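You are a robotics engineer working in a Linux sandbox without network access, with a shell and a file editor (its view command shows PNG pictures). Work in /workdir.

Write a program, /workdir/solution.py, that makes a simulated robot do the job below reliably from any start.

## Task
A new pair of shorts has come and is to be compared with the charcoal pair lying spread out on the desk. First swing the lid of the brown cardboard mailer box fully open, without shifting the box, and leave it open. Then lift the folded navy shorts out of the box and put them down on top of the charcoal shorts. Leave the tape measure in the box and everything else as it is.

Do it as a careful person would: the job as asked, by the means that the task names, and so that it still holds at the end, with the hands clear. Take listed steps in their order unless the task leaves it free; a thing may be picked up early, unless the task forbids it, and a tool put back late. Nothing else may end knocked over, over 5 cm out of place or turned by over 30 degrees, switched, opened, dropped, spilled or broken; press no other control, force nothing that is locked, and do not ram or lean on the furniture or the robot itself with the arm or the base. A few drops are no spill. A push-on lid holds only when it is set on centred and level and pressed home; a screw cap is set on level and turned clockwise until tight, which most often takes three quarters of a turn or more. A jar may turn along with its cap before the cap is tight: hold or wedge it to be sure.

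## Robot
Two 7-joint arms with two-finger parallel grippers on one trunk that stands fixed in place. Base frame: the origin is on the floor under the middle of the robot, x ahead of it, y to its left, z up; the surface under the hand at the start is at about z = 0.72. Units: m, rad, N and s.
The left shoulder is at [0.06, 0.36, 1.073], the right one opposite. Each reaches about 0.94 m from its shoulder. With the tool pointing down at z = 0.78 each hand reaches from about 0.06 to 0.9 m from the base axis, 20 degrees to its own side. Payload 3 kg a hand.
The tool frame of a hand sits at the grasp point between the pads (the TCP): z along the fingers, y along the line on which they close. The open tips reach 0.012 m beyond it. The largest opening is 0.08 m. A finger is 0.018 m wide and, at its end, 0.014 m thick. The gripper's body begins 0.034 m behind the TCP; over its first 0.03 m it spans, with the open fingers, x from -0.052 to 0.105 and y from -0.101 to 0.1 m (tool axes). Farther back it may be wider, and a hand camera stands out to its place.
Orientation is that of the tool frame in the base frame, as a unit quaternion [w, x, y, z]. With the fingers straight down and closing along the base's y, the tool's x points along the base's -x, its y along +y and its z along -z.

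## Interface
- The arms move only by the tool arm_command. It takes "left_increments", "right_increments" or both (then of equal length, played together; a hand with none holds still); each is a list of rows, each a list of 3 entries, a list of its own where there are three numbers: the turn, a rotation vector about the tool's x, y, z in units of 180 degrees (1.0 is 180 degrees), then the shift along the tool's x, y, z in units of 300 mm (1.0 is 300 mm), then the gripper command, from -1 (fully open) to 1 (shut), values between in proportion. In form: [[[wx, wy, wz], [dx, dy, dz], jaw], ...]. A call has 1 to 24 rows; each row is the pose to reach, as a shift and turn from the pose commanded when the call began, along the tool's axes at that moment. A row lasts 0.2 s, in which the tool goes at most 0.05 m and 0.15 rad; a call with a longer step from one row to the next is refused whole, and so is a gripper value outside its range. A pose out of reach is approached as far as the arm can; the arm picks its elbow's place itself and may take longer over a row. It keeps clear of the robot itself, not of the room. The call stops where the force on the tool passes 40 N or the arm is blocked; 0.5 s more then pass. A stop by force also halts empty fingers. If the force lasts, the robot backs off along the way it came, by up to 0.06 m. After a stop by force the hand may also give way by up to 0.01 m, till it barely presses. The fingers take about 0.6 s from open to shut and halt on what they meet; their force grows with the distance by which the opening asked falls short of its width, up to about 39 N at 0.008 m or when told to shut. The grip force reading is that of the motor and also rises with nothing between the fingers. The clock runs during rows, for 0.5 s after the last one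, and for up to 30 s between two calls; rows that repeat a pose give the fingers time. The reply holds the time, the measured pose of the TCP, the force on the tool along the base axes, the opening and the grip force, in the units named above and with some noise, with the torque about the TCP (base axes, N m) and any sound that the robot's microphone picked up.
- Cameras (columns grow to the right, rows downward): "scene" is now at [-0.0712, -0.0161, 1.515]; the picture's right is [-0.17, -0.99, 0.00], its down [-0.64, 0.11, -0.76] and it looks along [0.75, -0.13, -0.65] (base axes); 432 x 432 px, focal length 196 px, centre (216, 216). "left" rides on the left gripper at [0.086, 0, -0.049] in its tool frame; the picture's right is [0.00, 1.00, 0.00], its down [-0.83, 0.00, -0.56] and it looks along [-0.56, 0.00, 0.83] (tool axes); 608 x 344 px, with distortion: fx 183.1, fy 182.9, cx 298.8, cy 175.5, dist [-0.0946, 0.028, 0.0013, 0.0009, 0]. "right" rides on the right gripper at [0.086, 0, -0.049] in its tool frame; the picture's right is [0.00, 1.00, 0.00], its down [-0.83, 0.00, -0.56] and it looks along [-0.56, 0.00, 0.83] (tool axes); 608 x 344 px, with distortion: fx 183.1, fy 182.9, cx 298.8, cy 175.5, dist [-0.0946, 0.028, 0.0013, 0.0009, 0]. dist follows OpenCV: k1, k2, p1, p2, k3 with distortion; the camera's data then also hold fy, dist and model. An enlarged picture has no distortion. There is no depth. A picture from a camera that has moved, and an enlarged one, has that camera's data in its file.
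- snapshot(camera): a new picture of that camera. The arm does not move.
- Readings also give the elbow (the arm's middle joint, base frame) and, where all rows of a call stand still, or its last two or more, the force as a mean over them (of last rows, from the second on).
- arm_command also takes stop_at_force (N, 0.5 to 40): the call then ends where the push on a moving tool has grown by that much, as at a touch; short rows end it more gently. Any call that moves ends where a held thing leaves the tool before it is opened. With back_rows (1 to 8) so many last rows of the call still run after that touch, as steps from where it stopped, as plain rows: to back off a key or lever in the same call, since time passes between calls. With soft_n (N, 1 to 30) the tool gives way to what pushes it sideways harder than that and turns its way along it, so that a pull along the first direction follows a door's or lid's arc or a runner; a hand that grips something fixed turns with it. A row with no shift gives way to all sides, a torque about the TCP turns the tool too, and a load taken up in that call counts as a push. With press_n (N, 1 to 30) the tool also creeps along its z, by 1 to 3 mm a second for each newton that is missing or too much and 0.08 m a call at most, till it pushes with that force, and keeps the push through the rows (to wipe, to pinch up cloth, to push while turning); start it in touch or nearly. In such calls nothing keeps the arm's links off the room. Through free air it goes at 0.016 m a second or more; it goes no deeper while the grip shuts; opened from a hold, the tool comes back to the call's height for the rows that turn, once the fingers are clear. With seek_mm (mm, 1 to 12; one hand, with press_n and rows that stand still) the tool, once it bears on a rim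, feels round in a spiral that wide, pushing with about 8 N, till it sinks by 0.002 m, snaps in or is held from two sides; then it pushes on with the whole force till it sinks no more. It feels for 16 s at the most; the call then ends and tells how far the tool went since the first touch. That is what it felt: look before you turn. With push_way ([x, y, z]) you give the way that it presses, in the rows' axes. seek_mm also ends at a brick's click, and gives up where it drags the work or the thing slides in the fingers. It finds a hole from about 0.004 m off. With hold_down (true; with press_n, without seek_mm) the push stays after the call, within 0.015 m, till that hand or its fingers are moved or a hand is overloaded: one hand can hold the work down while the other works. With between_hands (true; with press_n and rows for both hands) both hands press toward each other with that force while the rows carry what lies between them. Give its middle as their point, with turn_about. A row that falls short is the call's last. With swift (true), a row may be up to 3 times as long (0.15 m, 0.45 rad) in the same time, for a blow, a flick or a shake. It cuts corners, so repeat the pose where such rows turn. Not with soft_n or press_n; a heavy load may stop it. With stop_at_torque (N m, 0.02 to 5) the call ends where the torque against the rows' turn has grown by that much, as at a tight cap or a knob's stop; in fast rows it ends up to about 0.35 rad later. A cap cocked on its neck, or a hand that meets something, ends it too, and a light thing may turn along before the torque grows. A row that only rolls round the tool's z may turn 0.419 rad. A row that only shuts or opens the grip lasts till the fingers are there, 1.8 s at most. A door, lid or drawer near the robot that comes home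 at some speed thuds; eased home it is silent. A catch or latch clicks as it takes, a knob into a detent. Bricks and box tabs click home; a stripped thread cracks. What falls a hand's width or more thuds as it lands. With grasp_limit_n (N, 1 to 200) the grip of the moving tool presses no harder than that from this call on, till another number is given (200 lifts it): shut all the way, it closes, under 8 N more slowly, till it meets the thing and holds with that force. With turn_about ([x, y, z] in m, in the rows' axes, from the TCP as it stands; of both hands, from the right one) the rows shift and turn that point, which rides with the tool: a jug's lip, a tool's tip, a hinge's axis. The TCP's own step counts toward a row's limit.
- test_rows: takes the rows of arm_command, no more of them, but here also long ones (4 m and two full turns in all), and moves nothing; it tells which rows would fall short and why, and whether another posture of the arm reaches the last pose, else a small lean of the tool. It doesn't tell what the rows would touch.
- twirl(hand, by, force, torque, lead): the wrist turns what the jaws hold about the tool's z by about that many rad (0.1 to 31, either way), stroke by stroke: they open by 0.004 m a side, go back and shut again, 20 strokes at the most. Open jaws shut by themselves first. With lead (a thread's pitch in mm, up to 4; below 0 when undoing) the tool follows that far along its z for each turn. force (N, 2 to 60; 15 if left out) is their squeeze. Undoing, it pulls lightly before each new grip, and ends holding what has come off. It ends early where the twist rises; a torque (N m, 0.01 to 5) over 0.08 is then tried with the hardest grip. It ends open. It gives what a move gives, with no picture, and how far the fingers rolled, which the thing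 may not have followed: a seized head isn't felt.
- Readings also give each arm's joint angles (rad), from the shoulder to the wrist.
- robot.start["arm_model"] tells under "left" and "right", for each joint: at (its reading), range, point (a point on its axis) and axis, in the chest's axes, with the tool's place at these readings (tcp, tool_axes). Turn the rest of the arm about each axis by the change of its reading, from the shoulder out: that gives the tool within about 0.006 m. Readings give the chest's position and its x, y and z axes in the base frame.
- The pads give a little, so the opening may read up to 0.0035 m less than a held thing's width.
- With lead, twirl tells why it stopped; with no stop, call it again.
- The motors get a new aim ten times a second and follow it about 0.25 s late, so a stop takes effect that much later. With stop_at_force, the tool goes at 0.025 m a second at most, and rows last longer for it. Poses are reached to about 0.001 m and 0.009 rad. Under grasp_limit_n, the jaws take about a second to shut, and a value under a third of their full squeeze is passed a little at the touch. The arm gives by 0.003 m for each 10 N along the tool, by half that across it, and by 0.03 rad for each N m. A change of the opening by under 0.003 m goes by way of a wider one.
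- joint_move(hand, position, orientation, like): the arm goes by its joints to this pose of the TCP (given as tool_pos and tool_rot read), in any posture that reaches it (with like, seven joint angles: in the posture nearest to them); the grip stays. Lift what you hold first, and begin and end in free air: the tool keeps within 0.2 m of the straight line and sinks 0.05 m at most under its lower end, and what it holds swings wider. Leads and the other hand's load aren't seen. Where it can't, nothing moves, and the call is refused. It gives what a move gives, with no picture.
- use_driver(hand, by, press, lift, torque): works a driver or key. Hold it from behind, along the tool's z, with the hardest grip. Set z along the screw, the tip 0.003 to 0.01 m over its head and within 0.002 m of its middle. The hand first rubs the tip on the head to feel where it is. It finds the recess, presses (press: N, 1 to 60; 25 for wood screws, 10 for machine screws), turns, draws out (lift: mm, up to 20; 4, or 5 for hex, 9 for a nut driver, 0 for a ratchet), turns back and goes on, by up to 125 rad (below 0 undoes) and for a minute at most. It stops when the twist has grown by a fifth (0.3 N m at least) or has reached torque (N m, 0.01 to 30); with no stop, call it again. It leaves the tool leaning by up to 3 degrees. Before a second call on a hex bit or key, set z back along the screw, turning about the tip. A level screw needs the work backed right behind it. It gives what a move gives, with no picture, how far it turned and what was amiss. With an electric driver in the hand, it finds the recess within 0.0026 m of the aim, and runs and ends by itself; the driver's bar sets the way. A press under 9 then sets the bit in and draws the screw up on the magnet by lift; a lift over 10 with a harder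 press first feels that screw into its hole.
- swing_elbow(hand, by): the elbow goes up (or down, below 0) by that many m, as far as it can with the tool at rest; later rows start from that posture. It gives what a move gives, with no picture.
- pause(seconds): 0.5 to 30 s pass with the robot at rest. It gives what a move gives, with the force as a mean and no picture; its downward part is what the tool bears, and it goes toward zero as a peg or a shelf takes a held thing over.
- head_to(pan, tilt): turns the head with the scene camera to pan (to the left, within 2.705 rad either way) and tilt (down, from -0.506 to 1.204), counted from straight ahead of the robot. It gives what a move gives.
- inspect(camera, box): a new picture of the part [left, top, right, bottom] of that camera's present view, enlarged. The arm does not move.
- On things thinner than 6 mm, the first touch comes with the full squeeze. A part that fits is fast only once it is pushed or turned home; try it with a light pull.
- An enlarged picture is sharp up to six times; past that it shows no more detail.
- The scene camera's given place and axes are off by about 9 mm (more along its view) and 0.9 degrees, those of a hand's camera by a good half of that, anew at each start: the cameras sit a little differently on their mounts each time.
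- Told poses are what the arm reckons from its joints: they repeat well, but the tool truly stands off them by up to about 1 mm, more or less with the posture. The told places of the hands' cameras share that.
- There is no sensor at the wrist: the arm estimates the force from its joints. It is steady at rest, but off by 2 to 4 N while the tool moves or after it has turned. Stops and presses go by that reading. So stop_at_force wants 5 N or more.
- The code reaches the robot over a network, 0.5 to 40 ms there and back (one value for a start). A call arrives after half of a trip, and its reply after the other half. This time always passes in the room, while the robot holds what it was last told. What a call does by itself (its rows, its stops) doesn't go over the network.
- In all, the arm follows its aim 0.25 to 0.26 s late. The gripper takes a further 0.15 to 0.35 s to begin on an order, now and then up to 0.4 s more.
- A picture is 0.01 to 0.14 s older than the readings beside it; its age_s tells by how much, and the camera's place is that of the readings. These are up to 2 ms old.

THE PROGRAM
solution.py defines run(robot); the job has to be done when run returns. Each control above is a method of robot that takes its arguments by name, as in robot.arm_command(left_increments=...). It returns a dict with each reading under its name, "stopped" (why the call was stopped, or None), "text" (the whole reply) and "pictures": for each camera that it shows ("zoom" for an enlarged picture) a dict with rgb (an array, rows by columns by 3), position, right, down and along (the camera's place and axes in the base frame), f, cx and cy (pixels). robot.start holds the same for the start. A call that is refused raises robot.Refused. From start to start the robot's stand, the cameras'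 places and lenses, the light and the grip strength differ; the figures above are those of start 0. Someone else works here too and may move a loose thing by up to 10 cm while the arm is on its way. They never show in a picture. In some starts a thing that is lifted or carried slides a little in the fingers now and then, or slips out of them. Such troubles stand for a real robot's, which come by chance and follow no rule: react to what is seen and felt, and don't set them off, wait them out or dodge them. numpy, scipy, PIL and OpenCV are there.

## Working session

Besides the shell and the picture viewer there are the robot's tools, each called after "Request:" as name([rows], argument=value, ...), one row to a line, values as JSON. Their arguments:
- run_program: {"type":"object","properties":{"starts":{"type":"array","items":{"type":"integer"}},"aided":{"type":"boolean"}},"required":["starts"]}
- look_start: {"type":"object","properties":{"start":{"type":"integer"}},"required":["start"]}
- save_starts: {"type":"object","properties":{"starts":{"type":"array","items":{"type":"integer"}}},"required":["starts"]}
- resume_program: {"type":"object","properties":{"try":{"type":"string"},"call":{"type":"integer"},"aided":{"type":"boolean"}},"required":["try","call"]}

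Start 0 reads:
clock: 0.0
left_tool_pos: [0.4601, 0.1544, 1.3495]
left_tool_rot: [-0.001, 0.001, 1.0, 0.0]
left_ft_force: [0.0, 0.0, 0.0]
left_moment: [0.0, 0.0, 0.0]
left_finger_gap: 0.08
left_gripper_force: 0.1
left_joint angles: [0.251, -0.255, 0.178, 1.62, 0.045, 1.773, 0.433]
left_elbow: [0.0559, 0.3459, 1.3991]
right_tool_pos: [0.4425, -0.1993, 1.3288]
right_tool_rot: [0.0, 0.0, 1.0, 0.0]
right_ft_force: [0.0, 0.0, 0.0]
right_moment: [0.0, 0.0, 0.0]
right_finger_gap: 0.08
right_gripper_force: 0.1
right_joint angles: [0.199, -0.384, 0.147, 1.799, 0.056, 1.723, 0.344]
right_elbow: [0.0151, -0.3572, 1.3971]
chest position: [-0.0001, -0.0001, 1.0728]
chest axes: [[1.0, -0.0002, 0.0], [0.0002, 1.0, 0.0], [0.0, 0.0, 1.0]]
head pan, tilt: [-0.171, 0.71]
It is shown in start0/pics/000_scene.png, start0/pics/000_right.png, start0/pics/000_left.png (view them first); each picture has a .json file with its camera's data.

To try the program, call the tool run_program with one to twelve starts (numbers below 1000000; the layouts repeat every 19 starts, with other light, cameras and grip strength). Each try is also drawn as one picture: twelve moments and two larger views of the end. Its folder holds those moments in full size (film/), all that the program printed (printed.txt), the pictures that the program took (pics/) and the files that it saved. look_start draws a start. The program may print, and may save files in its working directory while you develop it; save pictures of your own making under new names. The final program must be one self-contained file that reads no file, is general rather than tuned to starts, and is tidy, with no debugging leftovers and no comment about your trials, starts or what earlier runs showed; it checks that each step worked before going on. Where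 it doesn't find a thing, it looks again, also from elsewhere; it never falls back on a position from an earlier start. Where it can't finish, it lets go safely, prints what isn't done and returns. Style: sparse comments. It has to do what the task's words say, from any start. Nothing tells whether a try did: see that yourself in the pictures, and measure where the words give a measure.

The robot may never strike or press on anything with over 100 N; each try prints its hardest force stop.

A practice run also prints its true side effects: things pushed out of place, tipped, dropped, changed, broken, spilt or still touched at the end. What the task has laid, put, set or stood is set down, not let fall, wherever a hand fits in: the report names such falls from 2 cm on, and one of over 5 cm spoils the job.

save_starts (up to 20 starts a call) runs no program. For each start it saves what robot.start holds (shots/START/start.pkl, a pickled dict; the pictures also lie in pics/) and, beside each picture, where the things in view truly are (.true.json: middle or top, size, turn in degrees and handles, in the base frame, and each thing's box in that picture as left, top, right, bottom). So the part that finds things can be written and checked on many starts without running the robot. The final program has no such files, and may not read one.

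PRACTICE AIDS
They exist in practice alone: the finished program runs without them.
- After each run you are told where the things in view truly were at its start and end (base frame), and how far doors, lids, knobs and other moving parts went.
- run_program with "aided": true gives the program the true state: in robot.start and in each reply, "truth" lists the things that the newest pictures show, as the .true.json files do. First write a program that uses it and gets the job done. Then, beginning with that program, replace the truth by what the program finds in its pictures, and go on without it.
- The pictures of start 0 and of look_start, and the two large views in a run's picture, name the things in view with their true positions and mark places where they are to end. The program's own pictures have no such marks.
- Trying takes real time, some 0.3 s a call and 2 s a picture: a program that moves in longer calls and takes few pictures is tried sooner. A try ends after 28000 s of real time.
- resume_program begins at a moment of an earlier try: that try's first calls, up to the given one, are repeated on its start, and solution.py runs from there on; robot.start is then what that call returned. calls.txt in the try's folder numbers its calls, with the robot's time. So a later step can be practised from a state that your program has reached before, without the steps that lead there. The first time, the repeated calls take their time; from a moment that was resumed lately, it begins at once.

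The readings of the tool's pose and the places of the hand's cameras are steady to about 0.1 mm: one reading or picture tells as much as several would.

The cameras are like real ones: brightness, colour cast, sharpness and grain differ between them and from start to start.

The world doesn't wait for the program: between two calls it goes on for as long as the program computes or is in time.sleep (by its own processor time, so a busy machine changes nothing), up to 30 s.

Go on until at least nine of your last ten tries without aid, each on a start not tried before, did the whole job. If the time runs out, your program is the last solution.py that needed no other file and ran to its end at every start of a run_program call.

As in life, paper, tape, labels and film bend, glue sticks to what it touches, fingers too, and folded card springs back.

```bash
cd /workdir; ls -laR . | head -50; cat start0/pics/*.json; nproc; free -g; python3 -c "import sys; print(sys.version)"; pip list 2>/dev/null
```

```text
.:
total 16
drwxr-xr-x  4 agent agent 4096 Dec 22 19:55 .
drwxr-xr-x 22 root  root  4096 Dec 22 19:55 ..
drwxr-xr-x  2 agent agent 4096 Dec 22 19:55 pics
drwxr-xr-x  3 agent agent 4096 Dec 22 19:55 start0

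./pics:
total 8
drwxr-xr-x 2 agent agent 4096 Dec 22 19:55 .
drwxr-xr-x 4 agent agent 4096 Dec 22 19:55 ..

./start0:
total 12
drwxr-xr-x 3 agent agent 4096 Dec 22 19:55 .
drwxr-xr-x 4 agent agent 4096 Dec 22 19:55 ..
drwxr-xr-x 2 agent agent 4096 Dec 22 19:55 pics

./start0/pics:
total 856
drwxr-xr-x 2 agent agent   4096 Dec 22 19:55 .
drwxr-xr-x 3 agent agent   4096 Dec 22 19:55 ..
-rw-r--r-- 1 agent agent    273 Jan  1  1970 000_left.json
-rw-r--r-- 1 agent agent 275185 Jan  1  1970 000_left.png
-rw-r--r-- 1 agent agent    269 Jan  1  1970 000_right.json
-rw-r--r-- 1 agent agent 301637 Jan  1  1970 000_right.png
-rw-r--r-- 1 agent agent    200 Jan  1  1970 000_scene.json
-rw-r--r-- 1 agent agent 272520 Jan  1  1970 000_scene.png
{"position": [0.3743, 0.1537, 1.3993], "right": [0.001, 1.0, -0.0004], "down": [0.8274, -0.0006, 0.5617], "along": [0.5617, -0.0009, -0.8274], "f": 183.1, "cx": 298.8, "cy": 175.5, "fy": 182.9, "dist": [-0.0946, 0.028, 0.0013, 0.0009, 0], "model": "radial", "age_s": 0.039}{"position": [0.3571, -0.199, 1.378], "right": [0.0, 1.0, -0.0008], "down": [0.8272, 0.0005, 0.5619], "along": [0.5619, -0.0007, -0.8272], "f": 183.1, "cx": 298.8, "cy": 175.5, "fy": 182.9, "dist": [-0.0946, 0.028, 0.0013, 0.0009, 0], "model": "radial", "age_s": 0.021}{"position": [-0.0712, -0.0161, 1.515], "right": [-0.1706, -0.9853, 0.0], "down": [-0.6422, 0.1112, -0.7585], "along": [0.7473, -0.1294, -0.6517], "f": 195.8, "cx": 216.0, "cy": 216.0, "age_s": 0.038}2
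               total        used        free      shared  buff/cache   available
Mem:               3           0           3           0           0           3
Swap:              0           0           0
3.13.15 (main, Aug  5 2026, 12:25:43) [GCC 15.3.0]
```

View /workdir/start0/pics/000_scene.png

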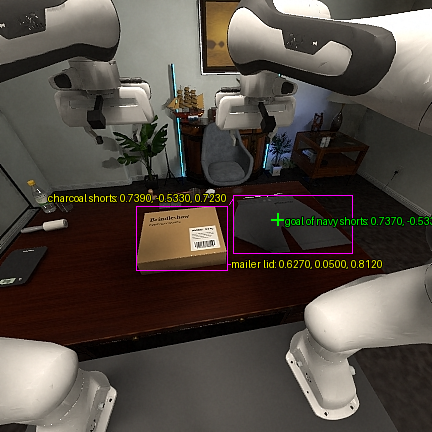

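View /workdir/start0/pics/000_right.png

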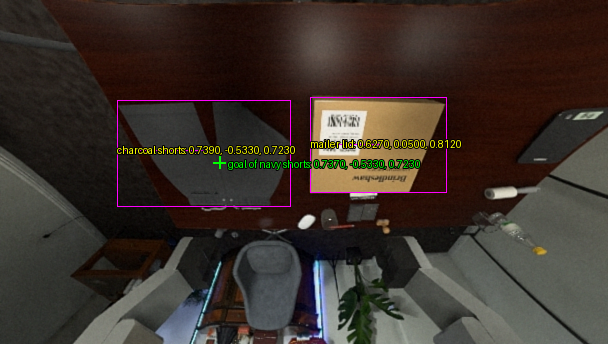

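View /workdir/start0/pics/000_left.png

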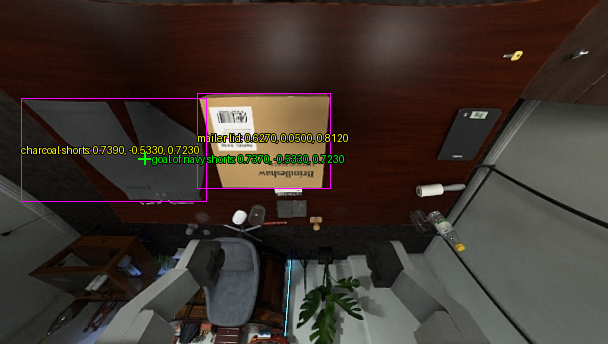

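Request:
save_starts(starts=[0,1,2,3,4,5,6,7,8,9,10,11,12,13,14,15,16,17,18])

```text
shots/0: start.pkl, pics/000_scene.true.json, pics/000_right.true.json, pics/000_left.true.json
shots/1: start.pkl, pics/000_scene.true.json, pics/000_right.true.json, pics/000_left.true.json
shots/2: start.pkl, pics/000_scene.true.json, pics/000_right.true.json, pics/000_left.true.json
shots/3: start.pkl, pics/000_scene.true.json, pics/000_right.true.json, pics/000_left.true.json
shots/4: start.pkl, pics/000_scene.true.json, pics/000_right.true.json, pics/000_left.true.json
shots/5: start.pkl, pics/000_scene.true.json, pics/000_right.true.json, pics/000_left.true.json
shots/6: start.pkl, pics/000_scene.true.json, pics/000_right.true.json, pics/000_left.true.json
shots/7: start.pkl, pics/000_scene.true.json, pics/000_right.true.json, pics/000_left.true.json
shots/8: start.pkl, pics/000_scene.true.json, pics/000_right.true.json, pics/000_left.true.json
shots/9: start.pkl, pics/000_scene.true.json, pics/000_right.true.json, pics/000_left.true.json
shots/10: start.pkl, pics/000_scene.true.json, pics/000_right.true.json, pics/000_left.true.json
shots/11: start.pkl, pics/000_scene.true.json, pics/000_right.true.json, pics/000_left.true.json
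shots/12: start.pkl, pics/000_scene.true.json, pics/000_right.true.json, pics/000_left.true.json
shots/13: start.pkl, pics/000_scene.true.json, pics/000_right.true.json, pics/000_left.true.json
shots/14: start.pkl, pics/000_scene.true.json, pics/000_right.true.json, pics/000_left.true.json
shots/15: start.pkl, pics/000_scene.true.json, pics/000_right.true.json, pics/000_left.true.json
shots/16: start.pkl, pics/000_scene.true.json, pics/000_right.true.json, pics/000_left.true.json
shots/17: start.pkl, pics/000_scene.true.json, pics/000_right.true.json, pics/000_left.true.json
shots/18: start.pkl, pics/000_scene.true.json, pics/000_right.true.json, pics/000_left.true.json
```

```bash
cd /workdir; ls -R shots/0; cat shots/0/pics/000_scene.true.json; echo; cat shots/0/pics/000_left.true.json; echo; python3 -c "
import pickle
d=pickle.load(open('shots/0/start.pkl','rb'))
for k,v in d.items():
    if k=='pictures':
        for c,p in v.items(): print(c,{a:(b if a!='rgb' else b.shape) for a,b in p.items()})
    else: print(k,':',v)
"; python3 -c "
import numpy,scipy,cv2,PIL; print(numpy.__version__,scipy.__version__,cv2.__version__,PIL.__version__)"; python3 -c "import matplotlib"; python3 -c "import sklearn"
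```

```text
shots/0:
pics
start.pkl

shots/0/pics:
000_left.json
000_left.png
000_left.true.json
000_right.json
000_right.png
000_right.true.json
000_scene.json
000_scene.png
000_scene.true.json
{"time_s": 0.0, "things": [{"name": "mailer lid", "centre": [0.627, 0.05, 0.812], "handles": [[0.477, 0.05, 0.772]], "moves": "turns", "axis": [0.0, 1.0, 0.0], "pivot": [0.82, 0.05, 0.815], "now": -0.0, "shut_open": [0.0, 112.0], "box": [136, 206, 227, 270]}, {"name": "charcoal shorts", "centre": [0.739, -0.533, 0.723], "corners": [[0.975, -0.73, 0.724], [0.975, -0.331, 0.722], [0.64, -0.228, 0.731], [0.495, -0.848, 0.722]], "top_z": 0.743, "own_corners": [[0.495, -0.848, 0.722], [0.672, -0.356, 0.726], [0.975, -0.331, 0.722], [0.975, -0.73, 0.724]], "lies_open": 1.0, "neck": [0.974, -0.53, 0.729], "box": [233, 195, 352, 253]}]}
{"time_s": 0.0, "things": [{"name": "mailer lid", "centre": [0.627, 0.05, 0.812], "handles": [[0.477, 0.05, 0.772]], "moves": "turns", "axis": [0.0, 1.0, 0.0], "pivot": [0.82, 0.05, 0.815], "now": -0.0, "shut_open": [0.0, 112.0], "box": [197, 93, 330, 188]}, {"name": "charcoal shorts", "centre": [0.739, -0.533, 0.723], "corners": [[0.975, -0.73, 0.724], [0.975, -0.331, 0.722], [0.64, -0.228, 0.731], [0.495, -0.848, 0.722]], "top_z": 0.743, "own_corners": [[0.495, -0.848, 0.722], [0.672, -0.356, 0.726], [0.975, -0.331, 0.722], [0.975, -0.73, 0.724]], "lies_open": 1.0, "neck": [0.974, -0.53, 0.729], "box": [21, 98, 206, 201]}]}
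stopped : None
text : clock: 0.0
left_tool_pos: [0.4601, 0.1544, 1.3495]
left_tool_rot: [-0.001, 0.001, 1.0, 0.0]
left_ft_force: [0.0, 0.0, 0.0]
left_moment: [0.0, 0.0, 0.0]
left_finger_gap: 0.08
left_gripper_force: 0.1
left_joint angles: [0.251, -0.255, 0.178, 1.62, 0.045, 1.773, 0.433]
left_elbow: [0.0559, 0.3459, 1.3991]
right_tool_pos: [0.4425, -0.1993, 1.3288]
right_tool_rot: [0.0, 0.0, 1.0, 0.0]
right_ft_force: [0.0, 0.0, 0.0]
right_moment: [0.0, 0.0, 0.0]
right_finger_gap: 0.08
right_gripper_force: 0.1
right_joint angles: [0.199, -0.384, 0.147, 1.799, 0.056, 1.723, 0.344]
right_elbow: [0.0151, -0.3572, 1.3971]
chest position: [-0.0001, -0.0001, 1.0728]
chest axes: [[1.0, -0.0002, 0.0], [0.0002, 1.0, 0.0], [0.0, 0.0, 1.0]]
head pan, tilt: [-0.171, 0.71]
clock : 0.0
left_tool_pos : [0.4601, 0.1544, 1.3495]
left_tool_rot : [-0.001, 0.001, 1.0, 0.0]
left_ft_force : [0.0, 0.0, 0.0]
left_moment : [0.0, 0.0, 0.0]
left_finger_gap : 0.08
left_gripper_force : 0.1
left_joint angles : [0.251, -0.255, 0.178, 1.62, 0.045, 1.773, 0.433]
left_elbow : [0.0559, 0.3459, 1.3991]
right_tool_pos : [0.4425, -0.1993, 1.3288]
right_tool_rot : [0.0, 0.0, 1.0, 0.0]
right_ft_force : [0.0, 0.0, 0.0]
right_moment : [0.0, 0.0, 0.0]
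right_finger_gap : 0.08
right_gripper_force : 0.1
right_joint angles : [0.199, -0.384, 0.147, 1.799, 0.056, 1.723, 0.344]
right_elbow : [0.0151, -0.3572, 1.3971]
chest position : [-0.0001, -0.0001, 1.0728]
chest axes : [[1.0, -0.0002, 0.0], [0.0002, 1.0, 0.0], [0.0, 0.0, 1.0]]
head pan, tilt : [-0.171, 0.71]
scene {'position': array([-0.0712, -0.0161,  1.515 ]), 'right': array([-0.1706, -0.9853,  0.    ]), 'down': array([-0.6422,  0.1112, -0.7585]), 'along': array([ 0.7473, -0.1294, -0.6517]), 'f': 195.8, 'cx': 216.0, 'cy': 216.0, 'age_s': 0.038, 'rgb': (432, 432, 3)}
right {'position': array([ 0.3571, -0.199 ,  1.378 ]), 'right': array([ 0.e+00,  1.e+00, -8.e-04]), 'down': array([8.272e-01, 5.000e-04, 5.619e-01]), 'along': array([ 5.619e-01, -7.000e-04, -8.272e-01]), 'f': 183.1, 'cx': 298.8, 'cy': 175.5, 'fy': 182.9, 'dist': array([-0.0946,  0.028 ,  0.0013,  0.0009,  0.    ]), 'model': 'radial', 'age_s': 0.021, 'rgb': (344, 608, 3)}
left {'position': array([0.3743, 0.1537, 1.3993]), 'right': array([ 1.e-03,  1.e+00, -4.e-04]), 'down': array([ 8.274e-01, -6.000e-04,  5.617e-01]), 'along': array([ 0.5617, -0.0009, -0.8274]), 'f': 183.1, 'cx': 298.8, 'cy': 175.5, 'fy': 182.9, 'dist': array([-0.0946,  0.028 ,  0.0013,  0.0009,  0.    ]), 'model': 'radial', 'age_s': 0.039, 'rgb': (344, 608, 3)}
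arm_model : {'left': {'at': [0.25168, -0.25429, 0.17872, 1.62001, 0.04573, 1.77308, 0.43267], 'range': [[-2.86234, 2.86234], [-1.72788, 1.72788], [-2.86234, 2.86234], [0.10472, 3.03687], [-2.86234, 2.86234], [-0.57596, 3.12414], [-3.64774, 2.07694]], 'point': [[0.06, 0.36, 0.0], [0.06, 0.36, 0.0], [-0.017, 0.3798, 0.3058], [0.0554, 0.346, 0.3263], [0.3803, 0.1914, 0.4837], [0.3803, 0.1914, 0.4837], [0.4601, 0.1544, 0.3766]], 'axis': [[0.0, 0.0, -1.0], [0.249, 0.9685, 0.0], [0.2437, -0.0627, -0.9678], [0.4116, 0.9103, 0.0447], [-0.8891, 0.4119, -0.1998], [0.4204, 0.9074, 0.0], [0.001, -0.0005, 1.0]], 'slides': [False, False, False, False, False, False, False], 'tcp': [0.4599, 0.1545, 0.2766], 'tool_axes': [[-1.0, 0.0011, 0.001], [0.0011, 1.0, 0.0005], [-0.001, 0.0005, -1.0]]}, 'right': {'at': [0.19827, -0.38485, 0.14696, 1.79996, 0.05568, 1.72316, 0.34313], 'range': [[-2.86234, 2.86234], [-1.72788, 1.72788], [-2.86234, 2.86234], [0.10472, 3.03687], [-2.86234, 2.86234], [-0.57596, 3.12414], [-3.64774, 2.07694]], 'point': [[0.06, -0.36, 0.0], [0.06, -0.36, 0.0], [-0.0563, -0.3834, 0.2929], [0.0155, -0.3566, 0.3235], [0.3597, -0.2288, 0.463], [0.3597, -0.2288, 0.463], [0.4425, -0.1992, 0.3559]], 'axis': [[0.0, 0.0, 1.0], [-0.197, 0.9804, 0.0], [-0.368, -0.074, 0.9269], [-0.328, 0.9431, -0.055], [0.9309, 0.3326, 0.1512], [-0.3365, 0.9417, 0.0001], [-0.0007, -0.0002, -1.0]], 'slides': [False, False, False, False, False, False, False], 'tcp': [0.4424, -0.1992, 0.2559], 'tool_axes': [[-1.0, 0.0001, 0.0007], [0.0001, 1.0, -0.0002], [-0.0007, -0.0002, -1.0]]}}
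2.3.5 1.16.1 4.12.0 12.3.0Traceback (most recent call last):
  File "<string>", line 1, in <module>
    import matplotlib
ModuleNotFoundError: No module named 'matplotlib'
Traceback (most recent call last):
  File "<string>", line 1, in <module>
    import sklearn
ModuleNotFoundError: No module named 'sklearn'
```

```bash
cd /workdir; python3 -c "
import json,pickle
from PIL import Image
import numpy as np
for i in range(19):
    d=pickle.load(open(f'shots/{i}/start.pkl','rb'))
    print(i, d['left_tool_pos'], d['right_tool_pos'], d['head pan, tilt'], d['chest position'], d['chest axes'][0])
    seen=set()
    for c in ['scene','left','right']:
      for t in json.load(open(f'shots/{i}/pics/000_{c}.true.json'))['things']:
        if t['name'] in seen: continue
        seen.add(t['name'])
        t.pop('box'); print('   ',t)
for name,cam,cols in [('scene','scene',4),('left','left',3)]:
  ims=[Image.open(f'shots/{i}/pics/000_{cam}.png') for i in range(19)]
  w,h=ims[0].size
  for part,sub in enumerate([ims[:12],ims[12:]]):
    M=Image.new('RGB',(w*cols,h*((len(sub)+cols-1)//cols)))
    for k,im in enumerate(sub): M.paste(im,((k%cols)*w,(k//cols)*h))
    M.save(f'pics/m_{name}{part}.png')
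"
```

```text
0 [0.4601, 0.1544, 1.3495] [0.4425, -0.1993, 1.3288] [-0.171, 0.71] [-0.0001, -0.0001, 1.0728] [1.0, -0.0002, 0.0]
    {'name': 'mailer lid', 'centre': [0.627, 0.05, 0.812], 'handles': [[0.477, 0.05, 0.772]], 'moves': 'turns', 'axis': [0.0, 1.0, 0.0], 'pivot': [0.82, 0.05, 0.815], 'now': -0.0, 'shut_open': [0.0, 112.0]}
    {'name': 'charcoal shorts', 'centre': [0.739, -0.533, 0.723], 'corners': [[0.975, -0.73, 0.724], [0.975, -0.331, 0.722], [0.64, -0.228, 0.731], [0.495, -0.848, 0.722]], 'top_z': 0.743, 'own_corners': [[0.495, -0.848, 0.722], [0.672, -0.356, 0.726], [0.975, -0.331, 0.722], [0.975, -0.73, 0.724]], 'lies_open': 1.0, 'neck': [0.974, -0.53, 0.729]}
1 [0.4056, 0.0647, 1.4007] [0.4932, -0.3385, 1.307] [-0.209, 0.698] [0.0001, 0.0, 1.0731] [1.0, -0.0002, 0.0]
    {'name': 'mailer lid', 'centre': [0.577, 0.0, 0.812], 'handles': [[0.427, 0.0, 0.772]], 'moves': 'turns', 'axis': [0.0, 1.0, 0.0], 'pivot': [0.77, 0.0, 0.815], 'now': -0.0, 'shut_open': [0.0, 112.0]}
    {'name': 'charcoal shorts', 'centre': [0.688, -0.583, 0.723], 'corners': [[0.925, -0.78, 0.724], [0.925, -0.381, 0.722], [0.59, -0.278, 0.731], [0.445, -0.898, 0.722]], 'top_z': 0.743, 'own_corners': [[0.445, -0.898, 0.722], [0.622, -0.406, 0.726], [0.925, -0.381, 0.722], [0.925, -0.78, 0.724]], 'lies_open': 1.0, 'neck': [0.924, -0.58, 0.729]}
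2 [0.5626, 0.2127, 1.3279] [0.5323, -0.3147, 1.3184] [-0.241, 0.798] [0.0, 0.0001, 1.0732] [1.0, -0.0002, 0.0]
    {'name': 'mailer lid', 'centre': [0.577, 0.05, 0.812], 'handles': [[0.427, 0.05, 0.772]], 'moves': 'turns', 'axis': [0.0, 1.0, 0.0], 'pivot': [0.77, 0.05, 0.815], 'now': -0.0, 'shut_open': [0.0, 112.0]}
    {'name': 'charcoal shorts', 'centre': [0.689, -0.533, 0.723], 'corners': [[0.925, -0.73, 0.724], [0.925, -0.331, 0.722], [0.59, -0.228, 0.731], [0.445, -0.848, 0.722]], 'top_z': 0.743, 'own_corners': [[0.445, -0.848, 0.722], [0.622, -0.356, 0.726], [0.925, -0.331, 0.722], [0.925, -0.73, 0.724]], 'lies_open': 1.0, 'neck': [0.924, -0.53, 0.729]}
3 [0.4664, 0.1331, 1.3787] [0.5941, -0.3445, 1.3184] [-0.185, 0.775] [-0.0, -0.0001, 1.073] [1.0, -0.0002, 0.0]
    {'name': 'mailer lid', 'centre': [0.627, 0.05, 0.812], 'handles': [[0.477, 0.05, 0.772]], 'moves': 'turns', 'axis': [0.0, 1.0, 0.0], 'pivot': [0.82, 0.05, 0.815], 'now': -0.0, 'shut_open': [0.0, 112.0]}
    {'name': 'charcoal shorts', 'centre': [0.739, -0.533, 0.723], 'corners': [[0.975, -0.73, 0.724], [0.975, -0.331, 0.722], [0.64, -0.228, 0.731], [0.495, -0.848, 0.722]], 'top_z': 0.743, 'own_corners': [[0.495, -0.848, 0.722], [0.672, -0.356, 0.726], [0.975, -0.331, 0.722], [0.975, -0.73, 0.724]], 'lies_open': 1.0, 'neck': [0.974, -0.53, 0.729]}
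4 [0.4066, 0.0564, 1.3848] [0.4314, -0.344, 1.3434] [-0.22, 0.695] [0.0001, 0.0, 1.073] [1.0, -0.0002, 0.0]
    {'name': 'mailer lid', 'centre': [0.577, 0.0, 0.812], 'handles': [[0.427, 0.0, 0.772]], 'moves': 'turns', 'axis': [0.0, 1.0, 0.0], 'pivot': [0.77, 0.0, 0.815], 'now': -0.0, 'shut_open': [0.0, 112.0]}
    {'name': 'charcoal shorts', 'centre': [0.688, -0.583, 0.723], 'corners': [[0.925, -0.78, 0.724], [0.925, -0.381, 0.722], [0.59, -0.278, 0.731], [0.445, -0.898, 0.722]], 'top_z': 0.743, 'own_corners': [[0.445, -0.898, 0.722], [0.622, -0.406, 0.726], [0.925, -0.381, 0.722], [0.925, -0.78, 0.724]], 'lies_open': 1.0, 'neck': [0.924, -0.58, 0.729]}
5 [0.4682, 0.1273, 1.3786] [0.451, -0.2735, 1.3617] [-0.117, 0.778] [0.0, -0.0, 1.0731] [1.0, 0.0, 0.0]
    {'name': 'mailer lid', 'centre': [0.577, 0.05, 0.812], 'handles': [[0.427, 0.05, 0.772]], 'moves': 'turns', 'axis': [0.0, 1.0, 0.0], 'pivot': [0.77, 0.05, 0.815], 'now': -0.0, 'shut_open': [0.0, 112.0]}
    {'name': 'charcoal shorts', 'centre': [0.689, -0.533, 0.723], 'corners': [[0.925, -0.729, 0.724], [0.925, -0.331, 0.722], [0.59, -0.228, 0.731], [0.445, -0.848, 0.722]], 'top_z': 0.743, 'own_corners': [[0.445, -0.848, 0.722], [0.622, -0.356, 0.726], [0.925, -0.331, 0.722], [0.925, -0.729, 0.724]], 'lies_open': 1.0, 'neck': [0.925, -0.53, 0.729]}
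6 [0.4012, 0.0868, 1.3833] [0.4253, -0.2331, 1.3526] [-0.084, 0.754] [0.0001, -0.0, 1.073] [1.0, 0.0, 0.0]
    {'name': 'mailer lid', 'centre': [0.627, 0.05, 0.812], 'handles': [[0.477, 0.05, 0.772]], 'moves': 'turns', 'axis': [0.0, 1.0, 0.0], 'pivot': [0.82, 0.05, 0.815], 'now': -0.0, 'shut_open': [0.0, 112.0]}
    {'name': 'charcoal shorts', 'centre': [0.739, -0.533, 0.723], 'corners': [[0.975, -0.729, 0.724], [0.975, -0.331, 0.722], [0.64, -0.228, 0.731], [0.495, -0.848, 0.722]], 'top_z': 0.743, 'own_corners': [[0.495, -0.848, 0.722], [0.672, -0.356, 0.726], [0.975, -0.331, 0.722], [0.975, -0.729, 0.724]], 'lies_open': 1.0, 'neck': [0.975, -0.53, 0.729]}
7 [0.4758, 0.0956, 1.2949] [0.4845, -0.3437, 1.3188] [-0.063, 0.749] [-0.0, 0.0001, 1.073] [1.0, 0.0, 0.0]
    {'name': 'mailer lid', 'centre': [0.577, 0.0, 0.812], 'handles': [[0.427, 0.0, 0.772]], 'moves': 'turns', 'axis': [0.0, 1.0, 0.0], 'pivot': [0.77, 0.0, 0.815], 'now': -0.0, 'shut_open': [0.0, 112.0]}
    {'name': 'charcoal shorts', 'centre': [0.689, -0.583, 0.723], 'corners': [[0.925, -0.779, 0.724], [0.925, -0.381, 0.722], [0.59, -0.278, 0.731], [0.445, -0.898, 0.722]], 'top_z': 0.743, 'own_corners': [[0.445, -0.898, 0.722], [0.622, -0.406, 0.726], [0.925, -0.381, 0.722], [0.925, -0.779, 0.724]], 'lies_open': 1.0, 'neck': [0.925, -0.58, 0.729]}
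8 [0.5367, 0.1088, 1.3062] [0.5322, -0.32, 1.3387] [-0.101, 0.735] [-0.0001, 0.0001, 1.0729] [1.0, -0.0002, 0.0]
    {'name': 'mailer lid', 'centre': [0.577, 0.05, 0.812], 'handles': [[0.427, 0.05, 0.772]], 'moves': 'turns', 'axis': [0.0, 1.0, 0.0], 'pivot': [0.77, 0.05, 0.815], 'now': -0.0, 'shut_open': [0.0, 112.0]}
    {'name': 'charcoal shorts', 'centre': [0.689, -0.533, 0.723], 'corners': [[0.925, -0.73, 0.724], [0.925, -0.331, 0.722], [0.59, -0.228, 0.731], [0.445, -0.848, 0.722]], 'top_z': 0.743, 'own_corners': [[0.445, -0.848, 0.722], [0.622, -0.356, 0.726], [0.925, -0.331, 0.722], [0.925, -0.73, 0.724]], 'lies_open': 1.0, 'neck': [0.924, -0.53, 0.729]}
9 [0.4535, 0.1723, 1.3627] [0.5831, -0.3869, 1.3359] [-0.044, 0.607] [-0.0001, -0.0001, 1.0729] [1.0, -0.0002, 0.0]
    {'name': 'mailer lid', 'centre': [0.627, 0.05, 0.812], 'handles': [[0.477, 0.05, 0.772]], 'moves': 'turns', 'axis': [0.0, 1.0, 0.0], 'pivot': [0.82, 0.05, 0.815], 'now': -0.0, 'shut_open': [0.0, 112.0]}
    {'name': 'charcoal shorts', 'centre': [0.739, -0.533, 0.723], 'corners': [[0.975, -0.73, 0.724], [0.975, -0.331, 0.722], [0.64, -0.228, 0.731], [0.495, -0.848, 0.722]], 'top_z': 0.743, 'own_corners': [[0.495, -0.848, 0.722], [0.672, -0.356, 0.726], [0.975, -0.331, 0.722], [0.975, -0.73, 0.724]], 'lies_open': 1.0, 'neck': [0.974, -0.53, 0.729]}
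10 [0.5434, 0.1474, 1.3315] [0.5386, -0.3118, 1.3714] [-0.25, 0.75] [-0.0001, -0.0001, 1.0729] [1.0, -0.0002, 0.0]
    {'name': 'mailer lid', 'centre': [0.577, 0.0, 0.812], 'handles': [[0.427, 0.0, 0.772]], 'moves': 'turns', 'axis': [0.0, 1.0, 0.0], 'pivot': [0.77, 0.0, 0.815], 'now': -0.0, 'shut_open': [0.0, 112.0]}
    {'name': 'charcoal shorts', 'centre': [0.688, -0.583, 0.723], 'corners': [[0.925, -0.78, 0.724], [0.925, -0.381, 0.722], [0.59, -0.278, 0.731], [0.445, -0.898, 0.722]], 'top_z': 0.743, 'own_corners': [[0.445, -0.898, 0.722], [0.622, -0.406, 0.726], [0.925, -0.381, 0.722], [0.925, -0.78, 0.724]], 'lies_open': 1.0, 'neck': [0.924, -0.58, 0.729]}
11 [0.4971, 0.1488, 1.2925] [0.4262, -0.2315, 1.3985] [-0.262, 0.831] [-0.0002, 0.0001, 1.073] [1.0, -0.0002, 0.0]
    {'name': 'mailer lid', 'centre': [0.577, 0.05, 0.812], 'handles': [[0.427, 0.05, 0.772]], 'moves': 'turns', 'axis': [0.0, 1.0, 0.0], 'pivot': [0.77, 0.05, 0.815], 'now': -0.0, 'shut_open': [0.0, 112.0]}
    {'name': 'charcoal shorts', 'centre': [0.689, -0.533, 0.723], 'corners': [[0.925, -0.73, 0.724], [0.925, -0.331, 0.722], [0.59, -0.228, 0.731], [0.445, -0.848, 0.722]], 'top_z': 0.743, 'own_corners': [[0.445, -0.848, 0.722], [0.622, -0.356, 0.726], [0.925, -0.331, 0.722], [0.925, -0.73, 0.724]], 'lies_open': 1.0, 'neck': [0.924, -0.53, 0.729]}
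12 [0.4719, 0.1119, 1.3639] [0.4454, -0.2713, 1.2919] [-0.082, 0.764] [-0.0001, -0.0, 1.0732] [1.0, 0.0, 0.0]
    {'name': 'mailer lid', 'centre': [0.627, 0.05, 0.812], 'handles': [[0.477, 0.05, 0.772]], 'moves': 'turns', 'axis': [0.0, 1.0, 0.0], 'pivot': [0.82, 0.05, 0.815], 'now': -0.0, 'shut_open': [0.0, 112.0]}
    {'name': 'charcoal shorts', 'centre': [0.739, -0.533, 0.723], 'corners': [[0.975, -0.729, 0.724], [0.975, -0.331, 0.722], [0.64, -0.228, 0.731], [0.495, -0.848, 0.722]], 'top_z': 0.743, 'own_corners': [[0.495, -0.848, 0.722], [0.672, -0.356, 0.726], [0.975, -0.331, 0.722], [0.975, -0.729, 0.724]], 'lies_open': 1.0, 'neck': [0.975, -0.53, 0.729]}
13 [0.4047, 0.0676, 1.3658] [0.4569, -0.2921, 1.3984] [-0.278, 0.698] [0.0, -0.0, 1.073] [1.0, -0.0002, 0.0]
    {'name': 'mailer lid', 'centre': [0.577, 0.0, 0.812], 'handles': [[0.427, 0.0, 0.772]], 'moves': 'turns', 'axis': [0.0, 1.0, 0.0], 'pivot': [0.77, 0.0, 0.815], 'now': -0.0, 'shut_open': [0.0, 112.0]}
    {'name': 'charcoal shorts', 'centre': [0.688, -0.583, 0.723], 'corners': [[0.925, -0.78, 0.724], [0.925, -0.381, 0.722], [0.59, -0.278, 0.731], [0.445, -0.898, 0.722]], 'top_z': 0.743, 'own_corners': [[0.445, -0.898, 0.722], [0.622, -0.406, 0.726], [0.925, -0.381, 0.722], [0.925, -0.78, 0.724]], 'lies_open': 1.0, 'neck': [0.924, -0.58, 0.729]}
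14 [0.4542, 0.171, 1.303] [0.4625, -0.3144, 1.3608] [-0.047, 0.721] [-0.0001, -0.0001, 1.0729] [1.0, 0.0, 0.0]
    {'name': 'mailer lid', 'centre': [0.577, 0.05, 0.812], 'handles': [[0.427, 0.05, 0.772]], 'moves': 'turns', 'axis': [0.0, 1.0, 0.0], 'pivot': [0.77, 0.05, 0.815], 'now': -0.0, 'shut_open': [0.0, 112.0]}
    {'name': 'charcoal shorts', 'centre': [0.689, -0.533, 0.723], 'corners': [[0.925, -0.729, 0.724], [0.925, -0.331, 0.722], [0.59, -0.228, 0.731], [0.445, -0.848, 0.722]], 'top_z': 0.743, 'own_corners': [[0.445, -0.848, 0.722], [0.622, -0.356, 0.726], [0.925, -0.331, 0.722], [0.925, -0.729, 0.724]], 'lies_open': 1.0, 'neck': [0.925, -0.53, 0.729]}
15 [0.465, 0.1385, 1.3424] [0.4676, -0.2816, 1.3917] [-0.237, 0.81] [-0.0, 0.0001, 1.073] [1.0, 0.0, 0.0]
    {'name': 'mailer lid', 'centre': [0.627, 0.05, 0.812], 'handles': [[0.477, 0.05, 0.772]], 'moves': 'turns', 'axis': [0.0, 1.0, 0.0], 'pivot': [0.82, 0.05, 0.815], 'now': -0.0, 'shut_open': [0.0, 112.0]}
    {'name': 'charcoal shorts', 'centre': [0.739, -0.533, 0.723], 'corners': [[0.975, -0.729, 0.724], [0.975, -0.331, 0.722], [0.64, -0.228, 0.731], [0.495, -0.848, 0.722]], 'top_z': 0.743, 'own_corners': [[0.495, -0.848, 0.722], [0.672, -0.356, 0.726], [0.975, -0.331, 0.722], [0.975, -0.729, 0.724]], 'lies_open': 1.0, 'neck': [0.975, -0.53, 0.729]}
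16 [0.464, 0.1394, 1.3644] [0.3785, -0.3042, 1.3863] [-0.309, 0.6] [0.0, -0.0002, 1.0731] [1.0, -0.0002, 0.0]
    {'name': 'mailer lid', 'centre': [0.577, 0.0, 0.812], 'handles': [[0.427, 0.0, 0.772]], 'moves': 'turns', 'axis': [0.0, 1.0, 0.0], 'pivot': [0.77, 0.0, 0.815], 'now': -0.0, 'shut_open': [0.0, 112.0]}
    {'name': 'charcoal shorts', 'centre': [0.688, -0.583, 0.723], 'corners': [[0.925, -0.78, 0.724], [0.925, -0.381, 0.722], [0.59, -0.278, 0.731], [0.445, -0.898, 0.722]], 'top_z': 0.743, 'own_corners': [[0.445, -0.898, 0.722], [0.622, -0.406, 0.726], [0.925, -0.381, 0.722], [0.925, -0.78, 0.724]], 'lies_open': 1.0, 'neck': [0.924, -0.58, 0.729]}
17 [0.4718, 0.1131, 1.3479] [0.4782, -0.309, 1.303] [-0.182, 0.641] [-0.0001, -0.0001, 1.073] [1.0, -0.0002, 0.0]
    {'name': 'mailer lid', 'centre': [0.577, 0.05, 0.812], 'handles': [[0.427, 0.05, 0.772]], 'moves': 'turns', 'axis': [0.0, 1.0, 0.0], 'pivot': [0.77, 0.05, 0.815], 'now': -0.0, 'shut_open': [0.0, 112.0]}
    {'name': 'charcoal shorts', 'centre': [0.689, -0.533, 0.723], 'corners': [[0.925, -0.73, 0.724], [0.925, -0.331, 0.722], [0.59, -0.228, 0.731], [0.445, -0.848, 0.722]], 'top_z': 0.743, 'own_corners': [[0.445, -0.848, 0.722], [0.622, -0.356, 0.726], [0.925, -0.331, 0.722], [0.925, -0.73, 0.724]], 'lies_open': 1.0, 'neck': [0.924, -0.53, 0.729]}
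18 [0.4683, 0.1273, 1.3513] [0.5737, -0.2733, 1.312] [-0.197, 0.749] [0.0002, -0.0001, 1.0731] [1.0, -0.0002, 0.0]
    {'name': 'mailer lid', 'centre': [0.577, 0.05, 0.812], 'handles': [[0.427, 0.05, 0.772]], 'moves': 'turns', 'axis': [0.0, 1.0, 0.0], 'pivot': [0.77, 0.05, 0.815], 'now': -0.0, 'shut_open': [0.0, 112.0]}
    {'name': 'charcoal shorts', 'centre': [0.689, -0.533, 0.723], 'corners': [[0.925, -0.73, 0.724], [0.925, -0.331, 0.722], [0.59, -0.228, 0.731], [0.445, -0.848, 0.722]], 'top_z': 0.743, 'own_corners': [[0.445, -0.848, 0.722], [0.622, -0.356, 0.726], [0.925, -0.331, 0.722], [0.925, -0.73, 0.724]], 'lies_open': 1.0, 'neck': [0.924, -0.53, 0.729]}
```

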